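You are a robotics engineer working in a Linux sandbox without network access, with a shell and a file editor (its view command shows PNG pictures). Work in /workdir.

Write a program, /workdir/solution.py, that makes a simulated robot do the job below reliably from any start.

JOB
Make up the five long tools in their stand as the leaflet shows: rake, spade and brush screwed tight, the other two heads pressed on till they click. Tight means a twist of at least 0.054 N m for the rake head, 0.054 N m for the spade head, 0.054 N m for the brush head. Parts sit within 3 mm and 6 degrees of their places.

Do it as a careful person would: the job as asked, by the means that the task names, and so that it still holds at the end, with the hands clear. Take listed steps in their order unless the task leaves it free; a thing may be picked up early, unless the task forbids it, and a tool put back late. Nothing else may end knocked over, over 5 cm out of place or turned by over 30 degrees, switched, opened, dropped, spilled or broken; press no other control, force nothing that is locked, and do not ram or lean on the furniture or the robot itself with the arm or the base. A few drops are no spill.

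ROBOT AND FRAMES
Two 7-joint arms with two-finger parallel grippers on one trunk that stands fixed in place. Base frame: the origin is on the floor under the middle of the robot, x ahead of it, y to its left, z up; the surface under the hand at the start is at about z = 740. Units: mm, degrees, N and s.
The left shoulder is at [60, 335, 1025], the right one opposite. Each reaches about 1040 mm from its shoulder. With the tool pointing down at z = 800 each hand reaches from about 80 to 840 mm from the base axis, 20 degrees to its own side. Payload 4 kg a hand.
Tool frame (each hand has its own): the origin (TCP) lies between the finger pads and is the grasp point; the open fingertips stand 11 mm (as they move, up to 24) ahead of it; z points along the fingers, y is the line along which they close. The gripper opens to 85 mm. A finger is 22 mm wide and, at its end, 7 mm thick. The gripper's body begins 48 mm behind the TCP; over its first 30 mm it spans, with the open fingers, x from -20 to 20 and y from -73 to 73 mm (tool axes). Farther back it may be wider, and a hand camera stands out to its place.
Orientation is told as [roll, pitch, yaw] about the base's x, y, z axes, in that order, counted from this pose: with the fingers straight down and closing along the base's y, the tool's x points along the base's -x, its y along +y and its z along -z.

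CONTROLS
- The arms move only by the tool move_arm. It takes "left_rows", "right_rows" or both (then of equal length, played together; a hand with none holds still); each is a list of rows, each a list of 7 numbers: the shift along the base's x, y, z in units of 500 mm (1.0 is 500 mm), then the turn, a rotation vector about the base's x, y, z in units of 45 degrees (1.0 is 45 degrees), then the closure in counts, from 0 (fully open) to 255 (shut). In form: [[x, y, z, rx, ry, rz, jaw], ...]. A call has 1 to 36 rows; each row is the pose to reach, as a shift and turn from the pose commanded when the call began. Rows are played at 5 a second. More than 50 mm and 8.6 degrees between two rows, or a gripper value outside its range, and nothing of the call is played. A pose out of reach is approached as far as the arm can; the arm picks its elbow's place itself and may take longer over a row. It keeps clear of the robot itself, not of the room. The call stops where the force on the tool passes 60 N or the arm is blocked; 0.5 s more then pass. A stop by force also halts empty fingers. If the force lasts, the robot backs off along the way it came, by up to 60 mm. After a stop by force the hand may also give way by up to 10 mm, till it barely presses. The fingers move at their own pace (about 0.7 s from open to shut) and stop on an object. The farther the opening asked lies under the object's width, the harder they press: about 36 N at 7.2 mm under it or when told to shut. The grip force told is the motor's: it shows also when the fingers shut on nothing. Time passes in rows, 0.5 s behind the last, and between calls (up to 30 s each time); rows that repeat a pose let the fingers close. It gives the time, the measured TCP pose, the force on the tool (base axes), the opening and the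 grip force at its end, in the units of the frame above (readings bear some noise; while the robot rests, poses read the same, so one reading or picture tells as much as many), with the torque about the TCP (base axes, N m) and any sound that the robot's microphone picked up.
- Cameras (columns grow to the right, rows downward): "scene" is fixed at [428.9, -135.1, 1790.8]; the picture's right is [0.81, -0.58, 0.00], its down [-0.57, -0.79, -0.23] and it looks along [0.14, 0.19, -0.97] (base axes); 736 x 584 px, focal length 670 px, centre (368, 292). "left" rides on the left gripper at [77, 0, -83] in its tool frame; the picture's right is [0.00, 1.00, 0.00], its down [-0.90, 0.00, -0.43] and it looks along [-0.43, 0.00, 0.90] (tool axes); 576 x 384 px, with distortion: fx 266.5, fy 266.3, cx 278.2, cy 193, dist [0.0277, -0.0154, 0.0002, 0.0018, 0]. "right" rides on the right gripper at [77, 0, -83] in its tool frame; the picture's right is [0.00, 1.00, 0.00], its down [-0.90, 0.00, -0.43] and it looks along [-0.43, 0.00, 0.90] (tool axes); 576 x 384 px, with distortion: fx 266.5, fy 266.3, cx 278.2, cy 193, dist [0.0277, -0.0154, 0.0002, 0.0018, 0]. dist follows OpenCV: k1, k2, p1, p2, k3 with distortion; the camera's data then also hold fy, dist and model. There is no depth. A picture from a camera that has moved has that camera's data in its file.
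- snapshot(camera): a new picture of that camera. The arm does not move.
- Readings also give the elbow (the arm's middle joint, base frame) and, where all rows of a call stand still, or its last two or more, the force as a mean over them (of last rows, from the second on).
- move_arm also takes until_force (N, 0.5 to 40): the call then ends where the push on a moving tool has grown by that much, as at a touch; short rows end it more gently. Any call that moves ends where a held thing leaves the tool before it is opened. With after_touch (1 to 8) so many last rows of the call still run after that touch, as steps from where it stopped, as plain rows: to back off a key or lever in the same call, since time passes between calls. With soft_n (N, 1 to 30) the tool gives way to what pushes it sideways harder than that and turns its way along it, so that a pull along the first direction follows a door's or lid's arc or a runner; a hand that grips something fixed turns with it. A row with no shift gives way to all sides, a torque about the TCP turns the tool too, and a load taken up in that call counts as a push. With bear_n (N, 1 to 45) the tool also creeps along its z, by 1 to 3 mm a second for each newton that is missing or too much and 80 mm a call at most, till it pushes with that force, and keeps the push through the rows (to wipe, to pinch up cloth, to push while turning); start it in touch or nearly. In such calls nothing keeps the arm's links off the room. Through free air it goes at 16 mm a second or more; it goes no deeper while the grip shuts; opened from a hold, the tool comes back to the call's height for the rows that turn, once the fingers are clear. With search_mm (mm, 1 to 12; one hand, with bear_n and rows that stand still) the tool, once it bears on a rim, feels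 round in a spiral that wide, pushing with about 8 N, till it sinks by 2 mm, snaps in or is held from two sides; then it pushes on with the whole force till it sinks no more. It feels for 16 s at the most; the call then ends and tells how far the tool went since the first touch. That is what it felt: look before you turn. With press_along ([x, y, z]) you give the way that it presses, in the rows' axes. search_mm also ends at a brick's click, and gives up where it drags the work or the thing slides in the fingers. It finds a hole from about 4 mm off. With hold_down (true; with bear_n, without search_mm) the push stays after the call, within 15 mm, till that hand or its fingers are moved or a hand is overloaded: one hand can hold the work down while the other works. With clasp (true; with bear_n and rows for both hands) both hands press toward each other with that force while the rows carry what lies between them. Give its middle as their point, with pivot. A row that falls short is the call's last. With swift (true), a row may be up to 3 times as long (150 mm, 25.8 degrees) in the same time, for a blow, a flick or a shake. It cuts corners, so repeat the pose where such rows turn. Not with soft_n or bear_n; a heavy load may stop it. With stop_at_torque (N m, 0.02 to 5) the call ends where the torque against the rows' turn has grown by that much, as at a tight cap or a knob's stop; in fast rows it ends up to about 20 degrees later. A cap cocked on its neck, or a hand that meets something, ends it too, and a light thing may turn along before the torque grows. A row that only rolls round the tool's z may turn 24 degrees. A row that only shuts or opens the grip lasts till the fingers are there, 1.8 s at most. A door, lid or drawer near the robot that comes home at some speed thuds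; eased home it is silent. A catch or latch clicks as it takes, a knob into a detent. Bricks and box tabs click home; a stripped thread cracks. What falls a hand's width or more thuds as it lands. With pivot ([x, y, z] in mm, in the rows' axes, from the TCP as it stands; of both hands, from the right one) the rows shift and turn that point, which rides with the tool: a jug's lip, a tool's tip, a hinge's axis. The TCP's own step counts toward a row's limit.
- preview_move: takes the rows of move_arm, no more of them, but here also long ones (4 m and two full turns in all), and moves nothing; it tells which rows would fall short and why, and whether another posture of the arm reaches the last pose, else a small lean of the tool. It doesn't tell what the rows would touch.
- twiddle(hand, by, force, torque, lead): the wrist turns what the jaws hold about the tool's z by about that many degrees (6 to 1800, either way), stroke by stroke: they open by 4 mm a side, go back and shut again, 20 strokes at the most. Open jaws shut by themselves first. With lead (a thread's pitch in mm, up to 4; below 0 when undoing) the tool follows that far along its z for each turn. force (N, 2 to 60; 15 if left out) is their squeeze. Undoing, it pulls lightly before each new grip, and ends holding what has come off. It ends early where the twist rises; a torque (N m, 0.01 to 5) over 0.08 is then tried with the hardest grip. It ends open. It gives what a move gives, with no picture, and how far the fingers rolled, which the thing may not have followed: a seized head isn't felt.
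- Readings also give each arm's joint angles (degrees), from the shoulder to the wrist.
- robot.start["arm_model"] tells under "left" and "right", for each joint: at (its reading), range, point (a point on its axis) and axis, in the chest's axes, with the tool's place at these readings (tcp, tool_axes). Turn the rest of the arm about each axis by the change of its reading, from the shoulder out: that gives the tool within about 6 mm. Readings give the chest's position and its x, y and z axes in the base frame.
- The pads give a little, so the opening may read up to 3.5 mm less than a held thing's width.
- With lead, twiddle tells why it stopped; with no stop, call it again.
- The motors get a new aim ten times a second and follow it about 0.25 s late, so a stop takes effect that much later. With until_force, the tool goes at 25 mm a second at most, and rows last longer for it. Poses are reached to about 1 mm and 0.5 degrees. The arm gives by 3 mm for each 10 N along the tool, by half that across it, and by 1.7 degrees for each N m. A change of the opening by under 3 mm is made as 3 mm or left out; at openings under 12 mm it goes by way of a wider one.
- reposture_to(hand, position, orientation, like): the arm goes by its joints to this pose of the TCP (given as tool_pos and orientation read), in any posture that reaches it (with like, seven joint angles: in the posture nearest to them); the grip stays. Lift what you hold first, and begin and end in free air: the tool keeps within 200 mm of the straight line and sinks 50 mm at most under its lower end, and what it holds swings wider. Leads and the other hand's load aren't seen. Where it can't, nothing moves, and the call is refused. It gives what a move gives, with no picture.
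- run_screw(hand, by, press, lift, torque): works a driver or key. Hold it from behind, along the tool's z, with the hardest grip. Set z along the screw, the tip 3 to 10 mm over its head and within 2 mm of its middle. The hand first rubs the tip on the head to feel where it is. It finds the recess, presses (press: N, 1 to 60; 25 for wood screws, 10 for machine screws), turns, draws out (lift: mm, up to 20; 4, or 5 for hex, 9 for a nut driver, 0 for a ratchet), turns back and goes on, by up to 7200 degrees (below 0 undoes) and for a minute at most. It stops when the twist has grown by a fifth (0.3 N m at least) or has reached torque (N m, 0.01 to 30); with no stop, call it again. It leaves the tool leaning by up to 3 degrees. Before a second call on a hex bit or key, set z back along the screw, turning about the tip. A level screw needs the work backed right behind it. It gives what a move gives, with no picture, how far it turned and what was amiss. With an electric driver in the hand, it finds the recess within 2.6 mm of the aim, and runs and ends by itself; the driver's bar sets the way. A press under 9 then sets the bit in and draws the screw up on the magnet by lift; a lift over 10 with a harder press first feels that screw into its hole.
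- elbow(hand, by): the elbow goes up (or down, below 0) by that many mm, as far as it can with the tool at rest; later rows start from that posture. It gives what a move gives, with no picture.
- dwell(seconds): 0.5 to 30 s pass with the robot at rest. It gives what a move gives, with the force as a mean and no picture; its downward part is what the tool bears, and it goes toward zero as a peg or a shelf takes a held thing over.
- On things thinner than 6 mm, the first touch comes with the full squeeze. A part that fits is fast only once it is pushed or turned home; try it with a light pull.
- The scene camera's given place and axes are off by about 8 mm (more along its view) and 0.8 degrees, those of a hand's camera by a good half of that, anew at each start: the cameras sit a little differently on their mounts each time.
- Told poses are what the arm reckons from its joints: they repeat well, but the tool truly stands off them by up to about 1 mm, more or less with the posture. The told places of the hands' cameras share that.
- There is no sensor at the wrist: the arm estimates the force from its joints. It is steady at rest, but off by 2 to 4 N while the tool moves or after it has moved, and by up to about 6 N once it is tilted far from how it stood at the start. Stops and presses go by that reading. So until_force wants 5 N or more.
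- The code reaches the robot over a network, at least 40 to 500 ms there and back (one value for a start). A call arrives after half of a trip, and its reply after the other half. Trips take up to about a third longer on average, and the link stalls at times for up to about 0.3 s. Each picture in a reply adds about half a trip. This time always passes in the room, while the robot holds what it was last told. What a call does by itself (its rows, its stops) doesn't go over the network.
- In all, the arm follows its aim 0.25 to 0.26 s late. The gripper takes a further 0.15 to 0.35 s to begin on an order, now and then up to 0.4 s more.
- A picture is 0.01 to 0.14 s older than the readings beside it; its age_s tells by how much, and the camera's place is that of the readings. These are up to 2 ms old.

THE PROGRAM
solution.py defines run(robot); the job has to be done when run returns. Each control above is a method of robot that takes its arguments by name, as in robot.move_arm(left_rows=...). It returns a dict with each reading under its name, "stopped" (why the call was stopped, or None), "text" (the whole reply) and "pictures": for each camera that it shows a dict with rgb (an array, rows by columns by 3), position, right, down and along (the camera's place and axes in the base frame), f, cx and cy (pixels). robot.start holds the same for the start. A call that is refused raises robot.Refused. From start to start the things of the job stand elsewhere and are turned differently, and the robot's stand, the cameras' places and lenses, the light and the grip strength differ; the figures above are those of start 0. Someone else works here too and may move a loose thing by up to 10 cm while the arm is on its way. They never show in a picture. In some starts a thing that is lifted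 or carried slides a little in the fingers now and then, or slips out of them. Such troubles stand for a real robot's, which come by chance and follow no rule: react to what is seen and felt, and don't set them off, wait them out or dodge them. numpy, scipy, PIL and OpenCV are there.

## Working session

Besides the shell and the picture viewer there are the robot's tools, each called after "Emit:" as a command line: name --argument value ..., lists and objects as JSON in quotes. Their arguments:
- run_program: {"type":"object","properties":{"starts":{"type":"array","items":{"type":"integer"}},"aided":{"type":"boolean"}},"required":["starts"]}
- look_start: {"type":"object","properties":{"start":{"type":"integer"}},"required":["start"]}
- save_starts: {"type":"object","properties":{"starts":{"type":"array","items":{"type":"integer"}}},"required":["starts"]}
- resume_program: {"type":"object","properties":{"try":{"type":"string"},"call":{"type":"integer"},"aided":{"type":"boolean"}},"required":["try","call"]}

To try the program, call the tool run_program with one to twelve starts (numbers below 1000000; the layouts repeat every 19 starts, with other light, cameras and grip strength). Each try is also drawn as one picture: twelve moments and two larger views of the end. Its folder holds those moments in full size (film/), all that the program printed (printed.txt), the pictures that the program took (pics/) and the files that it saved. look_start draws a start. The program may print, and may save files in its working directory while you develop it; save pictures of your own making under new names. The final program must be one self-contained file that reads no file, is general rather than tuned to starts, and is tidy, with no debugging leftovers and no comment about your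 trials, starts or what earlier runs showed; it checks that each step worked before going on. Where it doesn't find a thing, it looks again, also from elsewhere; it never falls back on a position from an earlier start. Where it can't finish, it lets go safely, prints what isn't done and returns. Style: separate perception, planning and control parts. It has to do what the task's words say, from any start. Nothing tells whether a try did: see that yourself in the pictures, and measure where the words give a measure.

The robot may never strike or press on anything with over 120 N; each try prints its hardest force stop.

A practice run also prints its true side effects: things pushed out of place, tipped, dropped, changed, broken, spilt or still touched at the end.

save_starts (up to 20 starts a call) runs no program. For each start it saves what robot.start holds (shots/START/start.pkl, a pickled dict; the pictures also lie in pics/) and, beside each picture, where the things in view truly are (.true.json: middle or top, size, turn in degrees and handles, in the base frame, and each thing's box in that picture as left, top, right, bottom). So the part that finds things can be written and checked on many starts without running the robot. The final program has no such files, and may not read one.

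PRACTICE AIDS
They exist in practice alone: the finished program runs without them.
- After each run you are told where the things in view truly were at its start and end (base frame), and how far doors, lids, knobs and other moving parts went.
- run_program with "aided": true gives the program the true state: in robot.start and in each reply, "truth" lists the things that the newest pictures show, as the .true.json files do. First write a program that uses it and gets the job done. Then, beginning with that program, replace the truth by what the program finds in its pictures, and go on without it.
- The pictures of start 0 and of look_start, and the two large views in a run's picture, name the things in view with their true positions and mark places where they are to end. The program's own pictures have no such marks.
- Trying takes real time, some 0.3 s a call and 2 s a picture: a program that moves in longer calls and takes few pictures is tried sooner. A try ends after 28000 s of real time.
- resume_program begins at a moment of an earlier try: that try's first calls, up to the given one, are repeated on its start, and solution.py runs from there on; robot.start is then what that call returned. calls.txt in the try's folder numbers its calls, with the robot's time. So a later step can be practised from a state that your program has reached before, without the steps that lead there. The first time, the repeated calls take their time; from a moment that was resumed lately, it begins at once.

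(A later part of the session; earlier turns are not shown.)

```bash
cd /workdir/src; cat a_geom.py b_things.py s1_picture.py
```

```text
"""Makes up the five long tools in their stand: handles, ferrules, screw-on heads, press-on heads.

The file has four parts: geometry and the parts' sizes, perception, planning, and control.
Lengths are in mm, angles in degrees, forces in N, all in the robot's base frame unless said otherwise.
"""
import warnings
from contextlib import suppress
from copy import copy
from dataclasses import dataclass, field, replace
from functools import lru_cache, partial
from itertools import chain, islice

import cv2
import numpy as np
from scipy import ndimage
from scipy.optimize import least_squares, linear_sum_assignment
from scipy.spatial.transform import Rotation

# ======================================================================================================
# Geometry
# ======================================================================================================

X, Y, Z = np.eye(3)
FINGERS_DOWN = np.diag([-1.0, 1.0, -1.0])


def unit(v):
    v = np.asarray(v, float)
    return v / np.linalg.norm(v, axis=-1, keepdims=True)


def heading(deg):
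    return np.array([np.cos(np.radians(deg)), np.sin(np.radians(deg)), 0.0])


def bearing(v):
    return float(np.degrees(np.arctan2(v[1], v[0])))


def wrap(deg):
    return (deg + 180.0) % 360.0 - 180.0


def turn(axis, deg):
    return Rotation.from_rotvec(np.radians(deg) * unit(axis)).as_matrix()


def from_rpy(rpy):
    return Rotation.from_euler("xyz", rpy, degrees=True).as_matrix() @ FINGERS_DOWN


def to_rpy(R):
    with warnings.catch_warnings(action="ignore"):  # a level tool has many equally good sets of angles
        return Rotation.from_matrix(R @ FINGERS_DOWN).as_euler("xyz", degrees=True)


def tool_axes(camera_side, lean=0.0, roll=0.0):
    """Fingers down with the camera towards the bearing `camera_side`; `lean` swings the fingers that way too."""
    return from_rpy([0.0, lean, camera_side + 180.0]) @ turn(X, roll)


@dataclass(frozen=True, eq=False)
class Pose:
    p: np.ndarray
    R: np.ndarray

    def shifted(self, d):
        return Pose(self.p + d, self.R)

    def turned(self, R, about=None):
        about = self.p if about is None else about
        return Pose(about + R @ (self.p - about), R @ self.R)

    def world(self, local):
        return self.p + np.asarray(local, float) @ self.R.T

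    def local(self, world):
        return (np.asarray(world, float) - self.p) @ self.R

    def way_to(self, other):
        """The shift and the rotation vector (degrees) that lead to the other pose."""
        return other.p - self.p, Rotation.from_matrix(other.R @ self.R.T).as_rotvec(degrees=True)


# ======================================================================================================
# The kit, and what is known of the workplace
# ======================================================================================================

COLOURS = ("red", "yellow", "green", "blue", "white")
SLOTS = range(5)
TABLE = 740.0
STAND_HALF, STAND_HEIGHT = np.array([147.0, 40.0]), 42.0
HOLE_PITCH, HOLE_ROW, HOLE_SIDE, HOLE_DEPTH, DOT_ROW, DOT_RADIUS = 55.0, 8.0, 16.7, 32.0, -20.0, 8.0
GRIP_LENGTH, SHAFT_END, SHAFT_RADIUS, STUD_RADIUS = 80.0, 150.0, 4.0, 2.5
SOCKET_LENGTH, SOCKET_RADIUS = 14.0, 6.75
LEAFLET_HALF, LEAFLET_LENGTH, LEAFLET_SLOPE = 210.0, 345.0, 51.0


@dataclass(frozen=True)
class Kind:
    """A sort of part. Lengths along it count from its base: the butt of a handle, the mouth of a head."""
    name: str
    role: str
    slot: int
    length: float
    width: float        # across the fingers, where it is gripped
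    hold: float         # how far along it the fingers may reach
    bulk: tuple         # the greatest half width and half thickness
    rest: tuple         # height of the base and slope of the axis as it lies on the table
    screwed: bool = False


HANDLES = [Kind(f"{colour} handle", "handle", slot, 160.0, 16.0, 77.0, (8.0, 8.0), (8.0, 0.0))
           for slot, colour in enumerate(COLOURS)]
FERRULE = Kind("ferrule", "ferrule", -1, 15.0, 16.0, 19.0, (8.0, 8.0), (8.0, 0.0))
RAKE = Kind("rake", "head", 0, 44.0, 13.5, 15.5, (14.0, 6.75), (9.3, -11.0), screwed=True)
SPADE = Kind("spade", "head", 1, 52.0, 13.5, 15.5, (12.0, 6.75), (8.9, -9.0), screwed=True)
BRUSH = Kind("brush", "head", 2, 40.0, 13.5, 15.5, (7.5, 7.5), (6.75, 1.0), screwed=True)
TAMPER = Kind("tamper", "head", 3, 42.0, 13.5, 11.5, (13.5, 13.5), (7.9, 7.5))
WIPER = Kind("wiper", "head", 4, 46.0, 13.5, 13.5, (14.0, 8.0), (8.0, 0.0))
HEADS = [RAKE, SPADE, BRUSH, TAMPER, WIPER]
# The leaflet's panels, as lists of (kind of part, its slot in the stand).
LEAFLET = [list(zip(HANDLES, SLOTS)), [(FERRULE, slot) for slot in SLOTS],
           [(head, head.slot) for head in HEADS[:3]], [(head, head.slot) for head in HEADS[3:]]]


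@dataclass(frozen=True, eq=False)
class Part:
    """A part and its frame: the origin is its base, z its axis, y the way in which it is widest."""
    kind: Kind
    pose: Pose

    @staticmethod
    def lying(kind, middle, direction):
        height, slope = kind.rest
        R = turn(Z, direction) @ turn(Y, 90.0 - slope)
        base = np.array([*middle[:2], 0.0]) - R[:, 2] * kind.length / 2
        return Part(kind, Pose(np.array([*base[:2], TABLE + height]), R))

    @staticmethod
    def standing(kind, base, facing=0.0):
        return Part(kind, Pose(np.asarray(base, float), turn(Z, facing)))

    @property
    def axis(self):
        return self.pose.R[:, 2]

    @property
    def slope(self):
        return np.degrees(np.arcsin(np.clip(self.axis[2], -1.0, 1.0)))

    @property
    def steep(self):
        """Whether it is a short part that stands on one of its ends."""
        return abs(self.slope) > 45.0 and self.kind.role != "handle"

    @property
    def raised(self):
        """Whether it leans, stands on its head or lies on something, as it may after a fall."""
        return self.middle[2] > TABLE + 15.0

    @property
    def middle(self):
        return self.at(self.kind.length / 2)

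    def at(self, length):
        return self.pose.p + length * self.axis

    def held_by(self, tool):
        """The same part, told in the tool's frame."""
        return Part(self.kind, Pose(tool.local(self.pose.p), tool.R.T @ self.pose.R))

    def carried_to(self, tool):
        """A part told in the tool's frame, now in the base frame."""
        return Part(self.kind, Pose(tool.world(self.pose.p), tool.R @ self.pose.R))


@dataclass(frozen=True, eq=False)
class Stand:
    """The middle of the stand's top, and the bearing from its red end to its white end."""
    top: np.ndarray
    yaw: float

    @property
    def pose(self):
        return Pose(self.top, turn(Z, self.yaw))

    @property
    def inward(self):
        """The bearing, square to the row of holes, that leads away from the robot."""
        return wrap(2 * (self.yaw + 90.0)) / 2

    def is_under(self, points, margin=0.0):
        return (np.abs(self.pose.local(points)[..., :2]) < STAND_HALF + margin).all(axis=-1)

    def hole(self, slot):
        return self.pose.world([(slot - 2) * HOLE_PITCH, HOLE_ROW, 0.0])

    def dot(self, slot):
        return self.pose.world([(slot - 2) * HOLE_PITCH, DOT_ROW, 0.6])

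    def seated(self, kind, slot):
        """A part as it sits when it is home."""
        height = {"handle": 0.0, "ferrule": GRIP_LENGTH, "head": SHAFT_END}[kind.role] - HOLE_DEPTH
        return Part.standing(kind, self.hole(slot) + height * Z, self.inward)


@dataclass
class World:
    """What is known of the workplace. The first values are cautious limits that hold until it has been seen."""
    front: float = 300.0        # x of the table's edge
    wall: float = 470.0         # y of the wall on the left
    border: float = -450.0      # y where the neighbour's mat begins
    leaflet: tuple = (np.array([760.0, 0.0]), 0.0, 600.0)   # middle of its foot, bearing of its lean, half width
    stand: Stand = None
    loose: list = field(default_factory=list)
    fitted: set = field(default_factory=set)                # (role, slot)

    def without(self, part):
        return replace(self, loose=[other for other in self.loose if other is not part])

    def in_stand(self):
        kinds = {"handle": HANDLES, "ferrule": [FERRULE] * 5, "head": HEADS}
        return [self.stand.seated(kinds[role][slot], slot) for role, slot in sorted(self.fitted)]


# ======================================================================================================
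# Perception: pictures, and the outlines of things in them
# ======================================================================================================

class Picture:
    """A picture of a hand's camera. The nine numbers of `fix` correct the camera's told place on the hand (mm),
    its told axes (degrees), and the told place of the hand itself (mm)."""

    def __init__(self, data, tool, opening, fix):
        self.tone = np.log(np.asarray(data["rgb"], np.float32) + 16.0)  # a colour cast only shifts these values
        self.told_tool, self.opening = tool, opening
        self.focal = np.array([data["f"], data.get("fy", data["f"])])
        self.centre, self.lens = np.array([data["cx"], data["cy"]]), np.array(data.get("dist", np.zeros(5)), float)
        axes = Rotation.from_matrix(np.array([data["right"], data["down"], data["along"]]).T).as_matrix()
        self.told = Pose(np.array(data["position"], float), axes)
        self.correct(fix)

    def correct(self, fix):
        """Sets the camera's place, and marks what the fingers hide from there."""
        self.eye, self.tool = self.corrected(fix).shifted(fix[6:]), self.told_tool.shifted(fix[6:])
        self.clear = np.ones(self.tone.shape[:2], np.float32)
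        margin = 0.5 if self.opening < 40.0 else 2.5 if np.any(fix) else 7.0
        self.clear = self.behind([self.tool.world(corners) for corners in finger_bodies(self.opening)], margin).clear

    def corrected(self, fix):
        return Pose(self.told.world(fix[:3]), self.told.R @ Rotation.from_rotvec(fix[3:6], degrees=True).as_matrix())

    def behind(self, bodies, margin=2.0):
        """The same picture, less what some convex bodies (arrays of corners) hide."""
        rest = copy(self)
        rest.clear = self.clear.copy()
        for corners in bodies:
            corners = np.linspace(corners, corners[:, None], 5).reshape(-1, 3) if len(corners) < 20 else corners
            local = self.eye.local(corners)
            corners = corners[local[:, 2] > np.abs(local[:, :2]).max(axis=1) / 1.5]
            if len(corners) > 2:
                hull = cv2.convexHull(self.project(corners).round().astype(np.int32))
                cv2.fillConvexPoly(rest.clear, hull, 0)
                cv2.polylines(rest.clear, [hull], True, 0, 1 + round(2 * margin / self.pixel_size(corners.mean(axis=0))))
        return rest

    def project(self, points, eye=None):
        local = (eye or self.eye).local(points)
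        x, y = np.moveaxis((local[..., :2] / np.maximum(local[..., 2:], 1.0)).clip(-1.5, 1.5), -1, 0)
        k1, k2, p1, p2, k3 = self.lens
        r2 = x * x + y * y
        gain = 1 + r2 * (k1 + r2 * (k2 + r2 * k3))
        bent = [x * gain + 2 * p1 * x * y + p2 * (r2 + 2 * x * x), y * gain + p1 * (r2 + 2 * y * y) + 2 * p2 * x * y]
        return np.stack(bent, -1) * self.focal + self.centre

    def pixel_size(self, point):
        return max(self.eye.local(point)[2], 30.0) / self.focal[0]

    def read(self, pixels):
        """The tones at a table of pixels, and whether each is in plain view."""
        pixels = np.asarray(pixels, np.float32)
        return (cv2.remap(self.tone, pixels, None, cv2.INTER_LINEAR, borderMode=cv2.BORDER_REPLICATE),
                cv2.remap(self.clear, pixels, None, cv2.INTER_LINEAR) > 0.99)

    def sample(self, points):
        return self.read(self.project(points))

    def grey(self, stand):
        """The tone of the mat round the stand."""
        points = grid(np.arange(-220.0, 130.0, 8.0), np.arange(-270.0, 400.0, 8.0), TABLE) + stand.top * [1, 1, 0]
        tones, seen = self.behind([stand_corners(stand)]).sample(points)
        tones = tones[seen] if seen.sum() > 30 else self.tone[::8, ::8].reshape(-1, 3)
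        warmth = tones[:, 0] - tones[:, 2]
        return np.median(tones[warmth <= np.percentile(warmth, 15) + 0.15], axis=0)


def grid(xs, ys, z):
    return np.stack(np.broadcast_arrays(xs[:, None], ys[None, :], z), -1)


def shifted(image, di, dj):
    """An image whose element [i, j] is the given one's [i + di, j + dj]."""
    return np.roll(image, (-round(di), -round(dj)), (0, 1))


def box(x, y, low, high):
    return np.array([[i * x, j * y, z] for i in (-1, 1) for j in (-1, 1) for z in (low, high)], float)


def turned_body(*rings):
    """The corners of a round body, from its (length along, radius) pairs."""
    return np.array([r * heading(a) + s * Z for s, r in rings for a in range(0, 360, 15)])


def finger_bodies(opening):
    """The fingers and their links as convex bodies in the tool's frame."""
    h, tip = opening / 2, fingertip(opening)
    knee, heel = finger_links(opening)
    finger = [np.r_[box(11.0, 3.5, tip - 1.0, tip) + (h + 3.5) * Y, box(11.0, 6.5, tip - 38.0, tip - 9.0) + (h + 6.5) * Y],
              np.r_[box(19.0, 8.0, tip - 52.0, tip - 37.0) + (h + 8.0) * Y, box(19.0, 8.0, -85.0, -75.0) + 13.0 * Y],
              np.r_[box(14.5, 7.5, -7.5, 9.0) + [0.0, *knee], box(14.5, 7.5, -7.5, 7.5) + [0.0, *heel]]]
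    return [body * [1, side, 1] for body in finger for side in (-1, 1)]


def stand_corners(stand):
    return stand.pose.world(box(*STAND_HALF, -STAND_HEIGHT, 0.0))


@lru_cache(maxsize=None)
def bodies_of(kind):
    """A part as convex bodies: (material, corners in the part's frame)."""
    if kind.role == "handle":
        return [(COLOURS[kind.slot], box(8.0, 8.0, 0.0, GRIP_LENGTH)),
                ("wood", turned_body((GRIP_LENGTH, SHAFT_RADIUS), (SHAFT_END - 3.0, SHAFT_RADIUS), (SHAFT_END, 3.3))),
                ("brass", turned_body((SHAFT_END, STUD_RADIUS), (kind.length - 1.5, STUD_RADIUS), (kind.length, 1.2)))]
    if kind is FERRULE:
        return [("copper", turned_body((0.0, 8.0), (15.0, 8.0))),
                ("bore", turned_body((15.0, 5.3))), ("bore", turned_body((0.0, 5.3)))]
    blade = np.array([[x, side * y, s] for s, y in ((17, 6.5), (22.5, 12), (38.5, 11.4), (52, 0))
                      for side in (-1, 1) for x in (-1, 1)])
    sponge = np.concatenate([box(8.0, 10.5, 20.5, 42.5), box(4.5, 14.0, 20.5, 42.5), box(4.5, 10.5, 17.0, 46.0),
                             box(6.6, 12.6, 18.4, 44.6), box(7.0, 13.0, 20.5, 42.5), box(7.0, 10.5, 18.0, 45.0)])
    bulk = {RAKE: [("steel", box(1.5, 14.0, 17.0, 27.0))]
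            + [("tine", box(1.2, 1.2, 27.0, 44.0) + y * Y) for y in np.linspace(-12.8, 12.8, 5)],
            SPADE: [("steel", blade)],
            BRUSH: [("bristle", turned_body((17.0, 5.5), (40.0, 7.5)))],
            TAMPER: [("cork", turned_body((17.0, 10.6), (41.0, 13.5), (42.0, 12.5)))],
            WIPER: [("sponge", sponge)]}[kind]
    return [("brass", turned_body((0.0, SOCKET_RADIUS), (SOCKET_LENGTH, SOCKET_RADIUS), (17.0, 5.5)))] + bulk


def bodies_at(part):
    return [(material, part.pose.world(corners)) for material, corners in bodies_of(part.kind)]


def corners_of(parts):
    return [corners for part in parts for _, corners in bodies_at(part)]


def tool_corners(world):
    """What stands up out of the stand."""
    return [np.maximum(corners, [-np.inf, -np.inf, world.stand.top[2]]) for corners in corners_of(world.in_stand())]


# Next to the mat's grey: the range of lightness, of red less green, and of green less blue.
MATERIALS = {
    "red": ((-1.4, 0.5), (0.35, 1.3), (-0.15, 0.15)),
    "yellow": ((-0.9, 0.5), (-0.03, 0.3), (0.5, 1.5)),
    "green": ((-1.4, 0.45), (-0.8, -0.2), (0.12, 0.75)),
    "blue": ((-1.3, 0.45), (-0.65, -0.13), (-0.8, -0.27)),
    "white": ((-0.3, 1.0), (-0.08, 0.05), (-0.2, 0.03)),
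    "wood": ((-0.3, 0.6), (0.02, 0.2), (0.12, 0.42)),
    "brass": ((-1.3, 0.45), (0.08, 0.47), (0.3, 1.2)),
    "copper": ((-1.45, 0.3), (0.28, 0.9), (0.12, 0.75)),
    "bore": ((-2.0, -0.85), (0.15, 0.8), (-0.07, 0.35)),
    "steel": ((-0.3, 0.9), (-0.07, 0.05), (-0.2, 0.04)),
    "tine": ((-0.6, 0.8), (-0.07, 0.07), (-0.2, 0.05)),
    "bristle": ((-1.7, -0.65), (-0.03, 0.12), (-0.12, 0.08)),
    "cork": ((-0.45, 0.6), (-0.02, 0.26), (0.1, 0.48)),
    "sponge": ((-0.9, 0.35), (0.08, 0.6), (0.6, 1.3)),
}
SHADES = np.array([[1 / 3, 1, 0], [1 / 3, -1, 1], [1 / 3, 0, -1]], np.float32)


def likeness(tones, ranges):
    """How well tones, taken from the mat's, suit a material's ranges: 0 to 1."""
    ranges = np.asarray(ranges, np.float32)
    shades = tones @ SHADES
    out = np.maximum(np.maximum(ranges[..., 0] - shades, shades - ranges[..., 1]), 0) / np.float32([0.3, 0.12, 0.14])
    return np.exp(-np.square(out).sum(-1))


def edginess(step):
    """How clear an edge a step in tone makes: 0 to 1."""
    size = np.sqrt(np.square(step).mean(-1))
    return size / (size + 0.2)


@dataclass(frozen=True, eq=False)
class Outline:
    """Points on the edges that an eye sees, their outward directions, points well inside, and the material there."""
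    points: np.ndarray
    outward: np.ndarray
    inner: np.ndarray
    ranges: np.ndarray

    @staticmethod
    def of(bodies, eye, spacing):
        centre = np.mean([corners.mean(axis=0) for _, corners in bodies], axis=0)
        distance, view = np.linalg.norm(centre - eye), unit(centre - eye)
        plane = np.linalg.svd(view[None])[2][1:]

        def flat(points):
            return (points - eye) @ plane.T * (distance / ((points - eye) @ view))[:, None]

        nearer, columns = [], []
        for material, corners in sorted(bodies, key=lambda body: np.linalg.norm(body[1].mean(axis=0) - eye)):
            ring = corners[cv2.convexHull(flat(corners).astype(np.float32), returnPoints=False)[:, 0]]
            ring = np.r_[ring, ring[:1]]
            starts, sides = flat(ring)[:-1], np.diff(flat(ring), axis=0)
            lengths = np.linalg.norm(sides, axis=1) + 1e-9
            normals = sides[:, ::-1] * [1, -1] / lengths[:, None]
            ends = np.cumsum(lengths)
            along = np.arange(spacing / 2, ends[-1], spacing)
            side = np.searchsorted(ends, along)
            points = ring[side + 1] + (ring[side] - ring[side + 1]) * ((ends[side] - along) / lengths[side])[:, None]
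            shown = np.ones(len(points), bool)
            for other_starts, other_normals in nearer:
                shown &= ((flat(points)[:, None] - other_starts) * other_normals).sum(-1).max(axis=1) > 0.3
            nearer.append((starts, normals))
            outward = normals[side] @ plane
            depth = np.minimum(((flat(points) - flat(corners).mean(axis=0)) * normals[side]).sum(-1), 3.5)
            ranges = np.broadcast_to(MATERIALS[material], (len(points), 3, 2))
            columns.append([column[shown] for column in (points, outward, points - depth[:, None] * outward, ranges)])
        return Outline(*(np.concatenate(column) for column in zip(*columns)))

    @property
    def weights(self):
        """The few points at the ends of a long thing count more than the many along its sides."""
        return np.square(self.outward @ self.outward.T).mean(axis=1) ** -0.7

    def across(self, picture):
        return unit(picture.project(self.points + 0.1 * self.outward) - picture.project(self.points))

    def match(self, picture, grey, move):
        """For each of a batch of motions: how well each point lies on an edge of its colour, and how much it counts."""
        pixels, across = picture.project(move(self.points)), self.across(picture)
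        (inside, seen), (outside, also_seen) = picture.read(pixels - across), picture.read(pixels + across)
        colour = 1.0 if grey is None else likeness(picture.sample(move(self.inner))[0] - grey, self.ranges)
        return edginess(inside - outside) * (0.3 + 0.7 * colour), (seen & also_seen) * self.weights

    def gaps(self, picture, move):
        """For a batch of like motions: how many pixels each point lies from the edge next to it, and how sure that is."""
        pixels, across, steps = picture.project(move(self.points)), self.across(picture), np.linspace(-2.5, 2.5, 11)
        tones, seen = picture.read(pixels[0] + steps[:, None, None] * across)
        slopes = np.square(np.square(np.diff(np.exp(tones), axis=0)).sum(-1)) + 1e-6
        edge = (steps[1:] - 0.25) @ slopes / slopes.sum(axis=0)
        return ((pixels - pixels[0]) * across).sum(-1) - edge, seen.all(axis=0) * edginess(tones[2] - tones[-3]) ** 2


def search(score, spans, steps, finest):
    """The best offsets within some spans: a grid of the given steps first, then finer ones round the best."""
    steps = np.array(steps, float)
    axes = [np.arange(-np.ceil(span / step), np.ceil(span / step) + 1) for span, step in zip(spans, steps)]
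    offsets = np.stack(np.meshgrid(*axes, indexing="ij"), -1).reshape(-1, len(steps)) * steps
    around = np.stack(np.meshgrid(*[(0, -1, 1)] * len(steps), indexing="ij"), -1).reshape(-1, len(steps))
    best = offsets[np.argmax(score(offsets))]
    for _ in range(25):
        choice = np.argmax(score(best + around * steps / 2))
        best = best + around[choice] * steps / 2
        if choice == 0:
            steps = steps / 2
        if steps[0] <= finest:
            break
    return best
```

```bash
cd /workdir/src; cat s2_stand.py s4_parts.py
```

```text
# ======================================================================================================
# Perception: the stand, the cameras' true places, and the bounds of the workplace
# ======================================================================================================

# The step in tone from the stand's wood to each of its dots, and to a hole.
DOT_STEPS = unit([[0.15, -0.8, -0.45], [0.2, 0.45, -0.45], [-0.85, 0.05, -0.05], [-0.7, -0.05, 0.7], [0.15, 0.45, 0.9]])
HOLE_STEP = unit([-1.0, -0.9, -0.6])
MARKS = [(np.array([(slot - 2) * HOLE_PITCH, DOT_ROW, 0.6]), DOT_STEPS[slot]) for slot in SLOTS] + \
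        [(np.array([(slot - 2) * HOLE_PITCH, HOLE_ROW, 0.0]), HOLE_STEP) for slot in SLOTS]
BARE_WOOD = 17.0    # of the table's top, round the mat
CELL = 2.0
XS, YS = np.arange(300.0, 1040.0, CELL), np.arange(-560.0, 740.0, CELL)


def blend(pictures, z, maps_of):
    """Maps over the level z, as a mean of the pictures' own in which the nearest count most, and where any is known."""
    points, total, weights = grid(XS, YS, z), 0.0, 1e-9
    for picture in pictures:
        tones, seen = picture.sample(points)
        seen = cv2.erode(seen.astype(np.uint8), np.ones((3, 3)))
        weight = (seen * (300.0 / np.linalg.norm(points - picture.eye.p, axis=-1)) ** 8).astype(np.float32)
        total, weights = total + np.array(maps_of(picture, tones)) * weight, weights + weight
    return total / weights, weights > 1e-4


def find_stand(pictures):
    """Looks all over for the row of dots and holes."""
    def spots(_, tones):
        middle = cv2.blur(tones, (5, 5))
        steps = np.array([middle - shifted(cv2.blur(tones, (2, 2)), *(6.5 * heading(a)[:2])) for a in range(0, 360, 45)])
        return [np.sort(steps @ np.float32(step), axis=0)[1].clip(0.0, 0.3) for step in (*DOT_STEPS, HOLE_STEP)]

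    maps = [cv2.GaussianBlur(cv2.dilate(image, np.ones((2, 2))), (0, 0), 1.0)
            for image in blend(pictures, TABLE + STAND_HEIGHT, spots)[0]]
    found = []
    for yaw in np.arange(-180.0, 180.0, 3.0):
        score = sum(shifted(maps[min(i, 5)], *(turn(Z, yaw) @ place / CELL)[:2]) * (1.0 if i < 5 else 0.4)
                    for i, (place, _) in enumerate(MARKS))
        i, j = np.unravel_index(np.argmax(score), score.shape)
        found.append((score[i, j], XS[i], YS[j], yaw))
    score, x, y, yaw = max(found)
    return Stand(np.array([x, y, TABLE + STAND_HEIGHT]), yaw) if score > 0.45 else None


def stand_marks(picture, stand, span):
    """The dots and empty holes that show, as rows of their place on the stand and their pixel."""
    square = np.array([HOLE_SIDE / 2 * (heading(a) + share * heading(a + 90)) for a in range(0, 360, 90)
                       for share in np.linspace(-0.7, 0.7, 6)])
    shapes = [(DOT_RADIUS * turned_body((0, 1)), turned_body((0, 1))),
              (square, np.repeat([heading(a) for a in range(0, 360, 90)], 6, axis=0))]
    marks = []
    for i, (place, step) in enumerate(MARKS):
        rim, outward = shapes[i >= 5]
        pixels = picture.project(stand.pose.world(place + rim))
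        across = unit(picture.project(stand.pose.world(place + rim + 0.1 * outward)) - pixels)

        def steps(offsets):
            (inside, seen), (outside, also_seen) = (picture.read(pixels + offsets[:, None] + side * across) for side in (-1, 1))
            return (inside - outside) @ step * (seen & also_seen)

        size = picture.pixel_size(stand.pose.world(place))
        offset = search(lambda offsets: np.sqrt(steps(offsets).clip(0.0, None)).mean(axis=1), [span / size] * 2, [1.5] * 2, 0.1)
        if np.percentile(steps(offset[None]), 12) > 0.1:
            marks.append([*place, *(picture.project(stand.pose.world(place)) + offset)])
    return np.array(marks).reshape(-1, 5)


def adjust(pictures, stand, span, fix=None):
    """Fits the stand, and with `fix` also the camera's correction, to the marks. Gives (stand, fix, marks used)."""
    marks = [stand_marks(picture, stand, span) for picture in pictures]

    def errors(values):
        pose = Stand(stand.top + values[:3], stand.yaw + values[3]).pose
        eyes = [picture.eye if fix is None else picture.corrected(values[4:]) for picture in pictures]
        return [picture.project(pose.world(seen[:, :3]), eye) - seen[:, 3:] for picture, seen, eye in zip(pictures, marks, eyes)]

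    def residuals(values):
        height = stand.top[2] + values[2] - TABLE - STAND_HEIGHT
        doubts = [*values[:2] / 100, 2.0 * values[3]] if fix is None else values[4:] / 30
        return np.r_[np.concatenate(errors(values)).ravel(), 0.35 * height, doubts]

    values = least_squares(residuals, np.r_[np.zeros(4), [] if fix is None else fix], loss="cauchy", f_scale=0.7).x
    used = int((np.linalg.norm(np.concatenate(errors(values)), axis=1) < 1.2).sum())
    return Stand(stand.top + values[:3], stand.yaw + values[3]), values[4:], used


def calibrate(pictures, stand):
    """A camera's correction and the stand's place as its arm sees it; None if the views of the stand are too poor."""
    fix = np.zeros(6)
    for span in (12.0, 4.0):
        stand, fix, used = adjust(pictures, stand, span, fix)
        for picture in pictures:
            picture.correct(np.r_[fix, 0.0, 0.0, 0.0])
    return (fix, stand) if used >= 20 else None


def mean_stand(stands):
    x, y, _ = np.mean([stand.top for stand in stands], axis=0)
    return Stand(np.array([x, y, TABLE + STAND_HEIGHT]), bearing(sum(heading(stand.yaw) for stand in stands)))


def refit_stand(pictures, world):
    """The stand's place if it still is about where it was, else None."""
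    stand, _, used = adjust([picture.behind(tool_corners(world), 1.0) for picture in pictures], world.stand, 9.0)
    return stand if used >= 2 else None


def find_limits(pictures, world):
    """The world with the table's edge, the wall, the neighbour's mat and the leaflet, as far as they show."""
    def shades(picture, tones):
        return np.moveaxis((tones - picture.grey(world.stand)) @ SHADES, -1, 0)

    def mat_ends(share, places, start, way):
        """The first of the places, going one way from the start, where hardly any of the grey mat shows."""
        beyond = places[(share < 0.15) & (way * (places - start) > 0)]
        return beyond[::way][0] if len(beyond) else places[::way][-1]

    (light, red, yellow), known = blend([p.behind([stand_corners(world.stand)], 6.0) for p in pictures], TABLE, shades)
    mat, (x, y, _) = known & (red + yellow < 0.13) & (light > -0.7), world.stand.top
    across = mat[(XS > 480) & (XS < 780)].mean(axis=0)
    along = mat[:, (YS > y - 250) & (YS < y + 400)].mean(axis=1)
    return replace(world, wall=mat_ends(across, YS, y + 170, 1) + BARE_WOOD, border=mat_ends(across, YS, y - 170, -1),
                   front=mat_ends(along, XS, x - 60, -1) - BARE_WOOD, leaflet=find_leaflet(light, known) or world.leaflet)


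def find_leaflet(light, known):
    """Its foot is a long straight edge with white paper behind it."""
    rise = (shifted(light, 1.5, 0) + shifted(light, 4, 0) - shifted(light, -1.5, 0) - shifted(light, -4, 0)) / 2
    rise = (rise.clip(0.0, 0.25) * (shifted(light, 2, 0) > 0.05) * shifted(known, 4, 0) * shifted(known, -4, 0))
    found = []
    for lean in np.arange(-25.0, 25.1, 0.5):
        slope = -np.tan(np.radians(lean))
        level = cv2.warpAffine(rise.astype(np.float32), np.array([[1, 0, 0], [slope, 1, -slope * len(YS) / 2]]),
                               rise.shape[::-1], flags=cv2.WARP_INVERSE_MAP | cv2.INTER_LINEAR)
        score = cv2.blur(level, (round(2 * LEAFLET_HALF * np.cos(np.radians(lean)) / CELL), 1)) * (XS > 650)[:, None]
        i, j = np.unravel_index(np.argmax(score), score.shape)
        found.append((score[i, j], XS[i] + slope * (YS[j] - YS.mean()), YS[j], lean))
    score, x, y, lean = max(found)
    return (np.array([x, y]), lean, LEAFLET_HALF + 10.0) if score > 0.13 else None


# ======================================================================================================
# Perception: parts on the table, in the hand and in the stand
# ======================================================================================================

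FAINT, FAIR, CLEAR = 0.3, 0.4, 0.5  # qualities of a fit: under the first it is none, over the last it is beyond doubt


def motion(about, shifts, turns):
    """A batch of rigid motions, as a function of points; the turns are rotation vectors in degrees."""
    R = Rotation.from_rotvec(turns, degrees=True).as_matrix()
    return lambda points: (points - about) @ R.transpose(0, 2, 1) + (about + shifts)[:, None]


def fit_part(views, part, about, freedoms, spans, bodies=None, caution=0.0):
    """Moves a part till its outline suits the views, which are (picture, the mat's tone) pairs. Each of the
    freedoms is a shift and a turn about a point, worth about 1 mm. With caution, it moves no farther than the
    views give cause for. Gives (quality from 0 to 1, part)."""
    freedoms, bodies = np.array(freedoms, float), bodies or bodies_at(part)
    size = min(picture.pixel_size(part.middle) for picture, _ in views)
    spacing = max(2.0 * size, np.ptp(np.concatenate([corners for _, corners in bodies]), axis=0).max() / 50)
    outlines = [Outline.of(bodies, picture.eye.p, spacing) for picture, _ in views]

    def moves(offsets):
        return motion(about, *np.hsplit(offsets @ freedoms, 2))

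    def quality(offsets):
        good, weight = map(np.hstack, zip(*(o.match(*view, moves(offsets)) for o, view in zip(outlines, views))))
        return (good * weight).sum(axis=1) / np.maximum(weight.sum(axis=1), 0.5 * outlines[0].weights.sum())

    best = search(lambda offsets: quality(offsets) - caution * np.linalg.norm(offsets, axis=1),
                  spans, [np.clip(2.0 * size, 1.0, 1.5)] * len(spans), 0.2)
    score, nudges = float(quality(best[None])[0]), np.eye(len(spans) + 1, len(spans), -1)
    for _ in range(6):
        gaps, weight = map(np.hstack, zip(*(o.gaps(view[0], moves(best + nudges)) for o, view in zip(outlines, views))))
        slopes, weight = gaps[1:] - gaps[0], weight / (1 + np.square(gaps[0] / 0.6)) / (weight.sum() + 1e-6)
        stiffness = (slopes * weight) @ slopes.T + (caution / 5 + 1e-3) * np.eye(len(spans))
        best = best - np.linalg.solve(stiffness, (slopes * weight) @ gaps[0] + caution / 5 * best).clip(-1.5, 1.5)
    shift, twist = np.split(best @ freedoms, 2)
    pose = part.pose.turned(Rotation.from_rotvec(twist, degrees=True).as_matrix(), about).shifted(shift)
    return score, Part(part.kind, pose)


def slide(direction):
    return [*direction, 0.0, 0.0, 0.0]


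def swivel(axis, radius):
    return [0.0, 0.0, 0.0, *np.degrees(axis / radius)]


def table_views(pictures, world, raised=False):
    """The pictures less what the tools hide and, unless a raised part is sought, the stand; each with the mat's tone."""
    hiding = tool_corners(world) + ([] if raised else [stand_corners(world.stand)])
    return [(picture.behind(hiding, 3.0), picture.grey(world.stand)) for picture in pictures]


def best_views(views, part, count):
    def merit(view):
        seen = view[0].sample(np.concatenate(corners_of([part]))[None])[1].mean()
        return seen ** 3 / np.linalg.norm(view[0].eye.p - part.middle) ** 2

    views = sorted(views, key=merit, reverse=True)[:count]
    return [view for view in views if merit(view) >= (0.1 if part.raised else 0.35) * merit(views[0])]


def fit_loose(views, part, span):
    """Fits a loose part, which keeps its height and slope."""
    views, along = best_views(views, part, 3 if part.raised else 2), heading(bearing(part.axis))
    if part.kind is FERRULE and part.steep:
        return fit_part(views, part, part.middle, [slide(X), slide(Y)], [span, span])
    freedoms = [slide(along), slide(np.cross(Z, along)), swivel(Z, part.kind.length / 2)]
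    quality, part = fit_part(views, part, part.middle, freedoms, [span + part.kind.length / 40, span, 3.0])
    return quality * trust(part), part


def trust(part):
    """A lying ferrule's plain outline suits much else, too."""
    return 0.8 if part.kind is FERRULE and not part.steep else 1.0


def fit_fallen(views, part):
    """Fits a part that may rest in any way."""
    (x, y, z), kind = part.pose.R.T, part.kind
    freedoms = [slide(z), slide(y), slide(x), swivel(x, kind.length / 2), swivel(y, kind.length / 2), swivel(z, kind.bulk[0])]
    for _ in range(2):
        quality, part = fit_part(best_views(views, part, 3), part, part.middle, freedoms, [1.0, 1.0, 1.0, 1.0, 1.0, 0.0],
                                 caution=0.002)
    return quality, part


def usual_shapes(kind):
    """The ways in which a part rests on the bare table, each over the origin and pointing along x."""
    return [Part.lying(kind, np.zeros(2), 0.0)] + [Part.standing(kind, TABLE * Z)] * (kind is FERRULE)


def fallen_shapes(kind):
    """The other ways in which it may have come to rest: on the stand, leaning on something, or on its head."""
    shapes = [Part(kind, shape.pose.shifted(STAND_HEIGHT * Z)) for shape in usual_shapes(kind)]
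    if kind.role == "handle":
        shapes += [Part(kind, Pose((TABLE + 7.5) * Z, turn(Y, 90.0 - slope))) for slope in (12.0, 25.0, 38.0)]
    elif kind in (BRUSH, TAMPER, WIPER):
        shapes += [Part(kind, Pose((TABLE + kind.length) * Z, turn(Y, 180.0)))]
    return shapes


def candidates(views, world, shapes, count):
    """Likely places for each of some shapes, whose gripped ends lie at about one height."""
    materials = sorted({material for shape in shapes for material, _ in bodies_of(shape.kind)})
    greys, level = dict(views), np.mean([corners_of([shape])[0][:, 2].mean() for shape in shapes])

    def maps_of(picture, tones):
        edges = [edginess(shifted(tones, i, j) - shifted(tones, -i, -j)) for i, j in ((1, 0), (1, 1), (0, 1), (-1, 1))]
        colours = [likeness(tones - greys[picture], MATERIALS[material]) for material in materials]
        return edges + colours + [np.full(edges[0].shape, value, np.float32) for value in picture.eye.p]

    maps, known = blend(list(greys), level, maps_of)
    foot, lean, half = world.leaflet
    places = grid(XS, YS, level)
    sheet = Pose(np.array([*foot, 0.0]), turn(Z, lean)).local(places)
    allowed = known & ((sheet[..., 0] < -4.0) | (np.abs(sheet[..., 1]) > half)) & (places[..., 0] > world.front - 15.0) \
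        & (places[..., 1] < world.wall - 5.0) & (places[..., 1] > world.border - 130.0)
    if level > world.stand.top[2] + 3.0:
        allowed &= world.stand.is_under(places, 25.0)
    busy = cv2.blur(maps[:4].mean(axis=0), (13, 13)) * allowed
    for shape in shapes:
        material, corners = bodies_at(shape)[0]
        anchor = np.array([*corners.mean(axis=0)[:2], level])
        rank = cv2.blur(maps[4 + materials.index(material)], (5, 5)) * busy
        cells = np.argpartition(-rank.ravel(), 3000)[:3000]
        cells = cells[rank.ravel()[cells] > 0.0]
        spots = places.reshape(-1, 3)[cells]
        rays = spots - maps[-3:].reshape(3, -1).T[cells]
        slants = (rays[:, None, :2] / rays[:, None, 2:]).astype(np.float32)
        outline = Outline.of(bodies_at(shape), [0.0, 0.0, 1e4], max(3.0, shape.kind.length / 25))
        layers = [4 + [MATERIALS[m] for m in materials].index(tuple(map(tuple, r))) for r in outline.ranges]
        directions = np.arange(0.0, 360.0, 4.0 if shape.kind.role == "handle" else 12.0)
        directions = directions[:1] if shape.steep and shape.kind is not WIPER else directions

        def looked_up(layer, points, direction):
            points = ((points - anchor) @ turn(Z, direction).T / CELL).astype(np.float32)
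            i, j = np.moveaxis(np.rint(points[:, :2] - (slants * points[:, 2:] if shape.raised else 0.0)).astype(int), -1, 0)
            return maps.take(cells[:, None] + (np.array(layer) * len(XS) + i) * len(YS) + j, mode="clip")

        scores = []
        for direction in directions:
            bins = np.round([(bearing(n) + direction) / 45.0 for n in outline.outward]).astype(int) % 4
            colours = looked_up(layers, outline.inner, direction)
            scores.append((looked_up(bins, outline.points, direction) * (0.3 + 0.7 * colours)).mean(axis=1))
        best = np.max(scores, axis=0)
        for _ in range(count(shape.kind) if len(cells) else 0):
            k = np.argmax(best)
            spin_by = turn(Z, directions[np.argmax(scores, axis=0)[k]])
            yield Part(shape.kind, shape.pose.turned(spin_by, anchor).shifted(spots[k] - anchor))
            best[np.linalg.norm(spots - spots[k], axis=1) < 14.0] = -1.0


def share_out(fits, wanted):
    """One of the (quality, part) fits for each wanted kind, as far as they go, and no two on the same spot."""
    sites = []      # each holds the fits that are rivals for one spot, the best first
    for quality, part in sorted(fits, key=lambda fit: fit[0], reverse=True):
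        if quality > FAINT:
            site = next((site for site in sites if gap_between(part, site[0][1]) < 9.0), None)
            sites.append([(quality, part)]) if site is None else site.append((quality, part))
    table = [[next((fit for fit in site if fit[1].kind is kind), (0.0, None)) for site in sites] for kind in wanted]
    merits = np.reshape([[fit[0] ** 2 for fit in row] for row in table], (len(wanted), len(sites)))
    chosen = linear_sum_assignment(merits, maximize=True)
    return [table[i][j] for i, j in zip(*chosen) if table[i][j][1] is not None]


def find_parts(pictures, world, wanted, fallen):
    """(quality, part) for those of the wanted kinds, one entry for each part, that show. With `fallen`, those
    that are not clearly seen on the bare table are also sought where and how a fall may have left them."""
    if not wanted or not pictures:
        return []
    views, kinds = table_views(pictures, world), list(dict.fromkeys(wanted))
    shapes = [shape for kind in kinds for shape in usual_shapes(kind)]
    parts = candidates(views, world, shapes, lambda kind: {"handle": 2, "ferrule": 14, "head": 5}[kind.role])
    fits = [fit for fit in (fit_loose(views, part, 3.0) for part in parts) if fit[1].middle[0] > world.front - 8.0]
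    sure = [part for quality, part in share_out(fits, wanted) if quality > CLEAR]
    for kind in kinds if fallen else ():
        if sum(part.kind is kind for part in sure) < wanted.count(kind):
            fits += find_fallen([picture.behind(corners_of(sure), 1.0) for picture in pictures], world, kind)
    return share_out(fits, wanted)


def find_fallen(pictures, world, kind):
    """(quality, part) for the likeliest places of a raised part."""
    views = table_views(pictures, world, raised=True)
    fits = [fit_loose(views, part, 3.0) for shape in fallen_shapes(kind) for view in views
            for part in candidates([view], world, [shape], lambda kind: 3 if kind is FERRULE else 2)]
    fits = [fit_fallen(views, part) for _, part in sorted(fits, key=lambda fit: fit[0], reverse=True)[:6]]
    return [(0.9 * quality * trust(part), part) for quality, part in fits]     # with so much freedom, a fit proves less


def gap_between(a, b):
    """The least distance between the axes of two parts."""
    first, second = (np.linspace(part.at(4.0), part.at(part.kind.length - 4.0), 25) for part in (a, b))
    return np.linalg.norm(first[:, None] - second, axis=-1).min()


def refit_loose(picture, world, part):
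    """(quality, part) for a loose part, from close by, where a ferrule also shows whether it stands or lies."""
    views = table_views([picture], world, part.raised)
    quality, part = fit_loose(views, part, 7.0)
    if part.kind is FERRULE and not part.raised:
        shapes = [Part.lying(FERRULE, part.middle, direction) for direction in range(0, 180, 30)]
        shapes.append(Part.standing(FERRULE, [*part.middle[:2], TABLE]))
        rival = max((fit_loose(views, shape, 3.0) for shape in shapes), key=lambda fit: fit[0])
        return rival if rival[0] > quality + 0.03 else (quality, part)
    return quality, part


def refit_held(picture, held):
    """(quality, part in the tool's frame) for a held part, which may have slid or swung between the pads.
    In the hand's shade its colours tell nothing, and only a handle is long enough to show how far off it is."""
    part, (x, y, z), views = held.carried_to(picture.tool), picture.tool.R.T, [(picture, None)]
    upward = np.cross(y, unit(part.middle - picture.eye.p))
    quality, seen = fit_part(views, part, part.middle, [slide(y), slide(upward)], [3.0, 9.0], caution=0.005)
    if part.kind.role == "handle":
        part = Part(part.kind, part.pose.shifted((seen.middle - part.middle) @ y * y))
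        bodies = bodies_at(part) + [(COLOURS[part.kind.slot], part.pose.world(box(8.0, 8.0, GRIP_LENGTH, GRIP_LENGTH)))]
        freedoms = [slide(x), slide(z), swivel(y, 70.0), slide(y)]
        quality, seen = fit_part(views, part, part.at(70.0), freedoms, [10.0, 5.0, 6.0, 0.0], bodies, caution=0.01)
    elif part.kind is SPADE:    # its pointed blade lets it lie rolled to one side
        freedoms = [swivel(seen.axis, 12.0), slide(y), slide(upward)]
        quality, seen = fit_part(views, seen, seen.middle, freedoms, [6.0, 1.0, 1.0], caution=0.002)
    return quality, seen.held_by(picture.tool)


def refit_seated(picture, world, kind, slot):
    """(quality, how far above its home) for a part in the stand; a blade may face any way."""
    home = world.stand.seated(kind, slot)
    views, freedoms = [(picture, picture.grey(world.stand))], [slide(Z), slide(home.pose.R[:, 1])]
    fits = [fit_part(views, Part.standing(kind, home.pose.p, world.stand.inward + facing), home.pose.p, freedoms,
                     [9.0, 2.0], caution=0.005) for facing in (range(0, 180, 20) if kind in (RAKE, SPADE) else [0])]
    quality, part = max(fits, key=lambda fit: fit[0])
    return quality, part.pose.p[2] - home.pose.p[2]
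```

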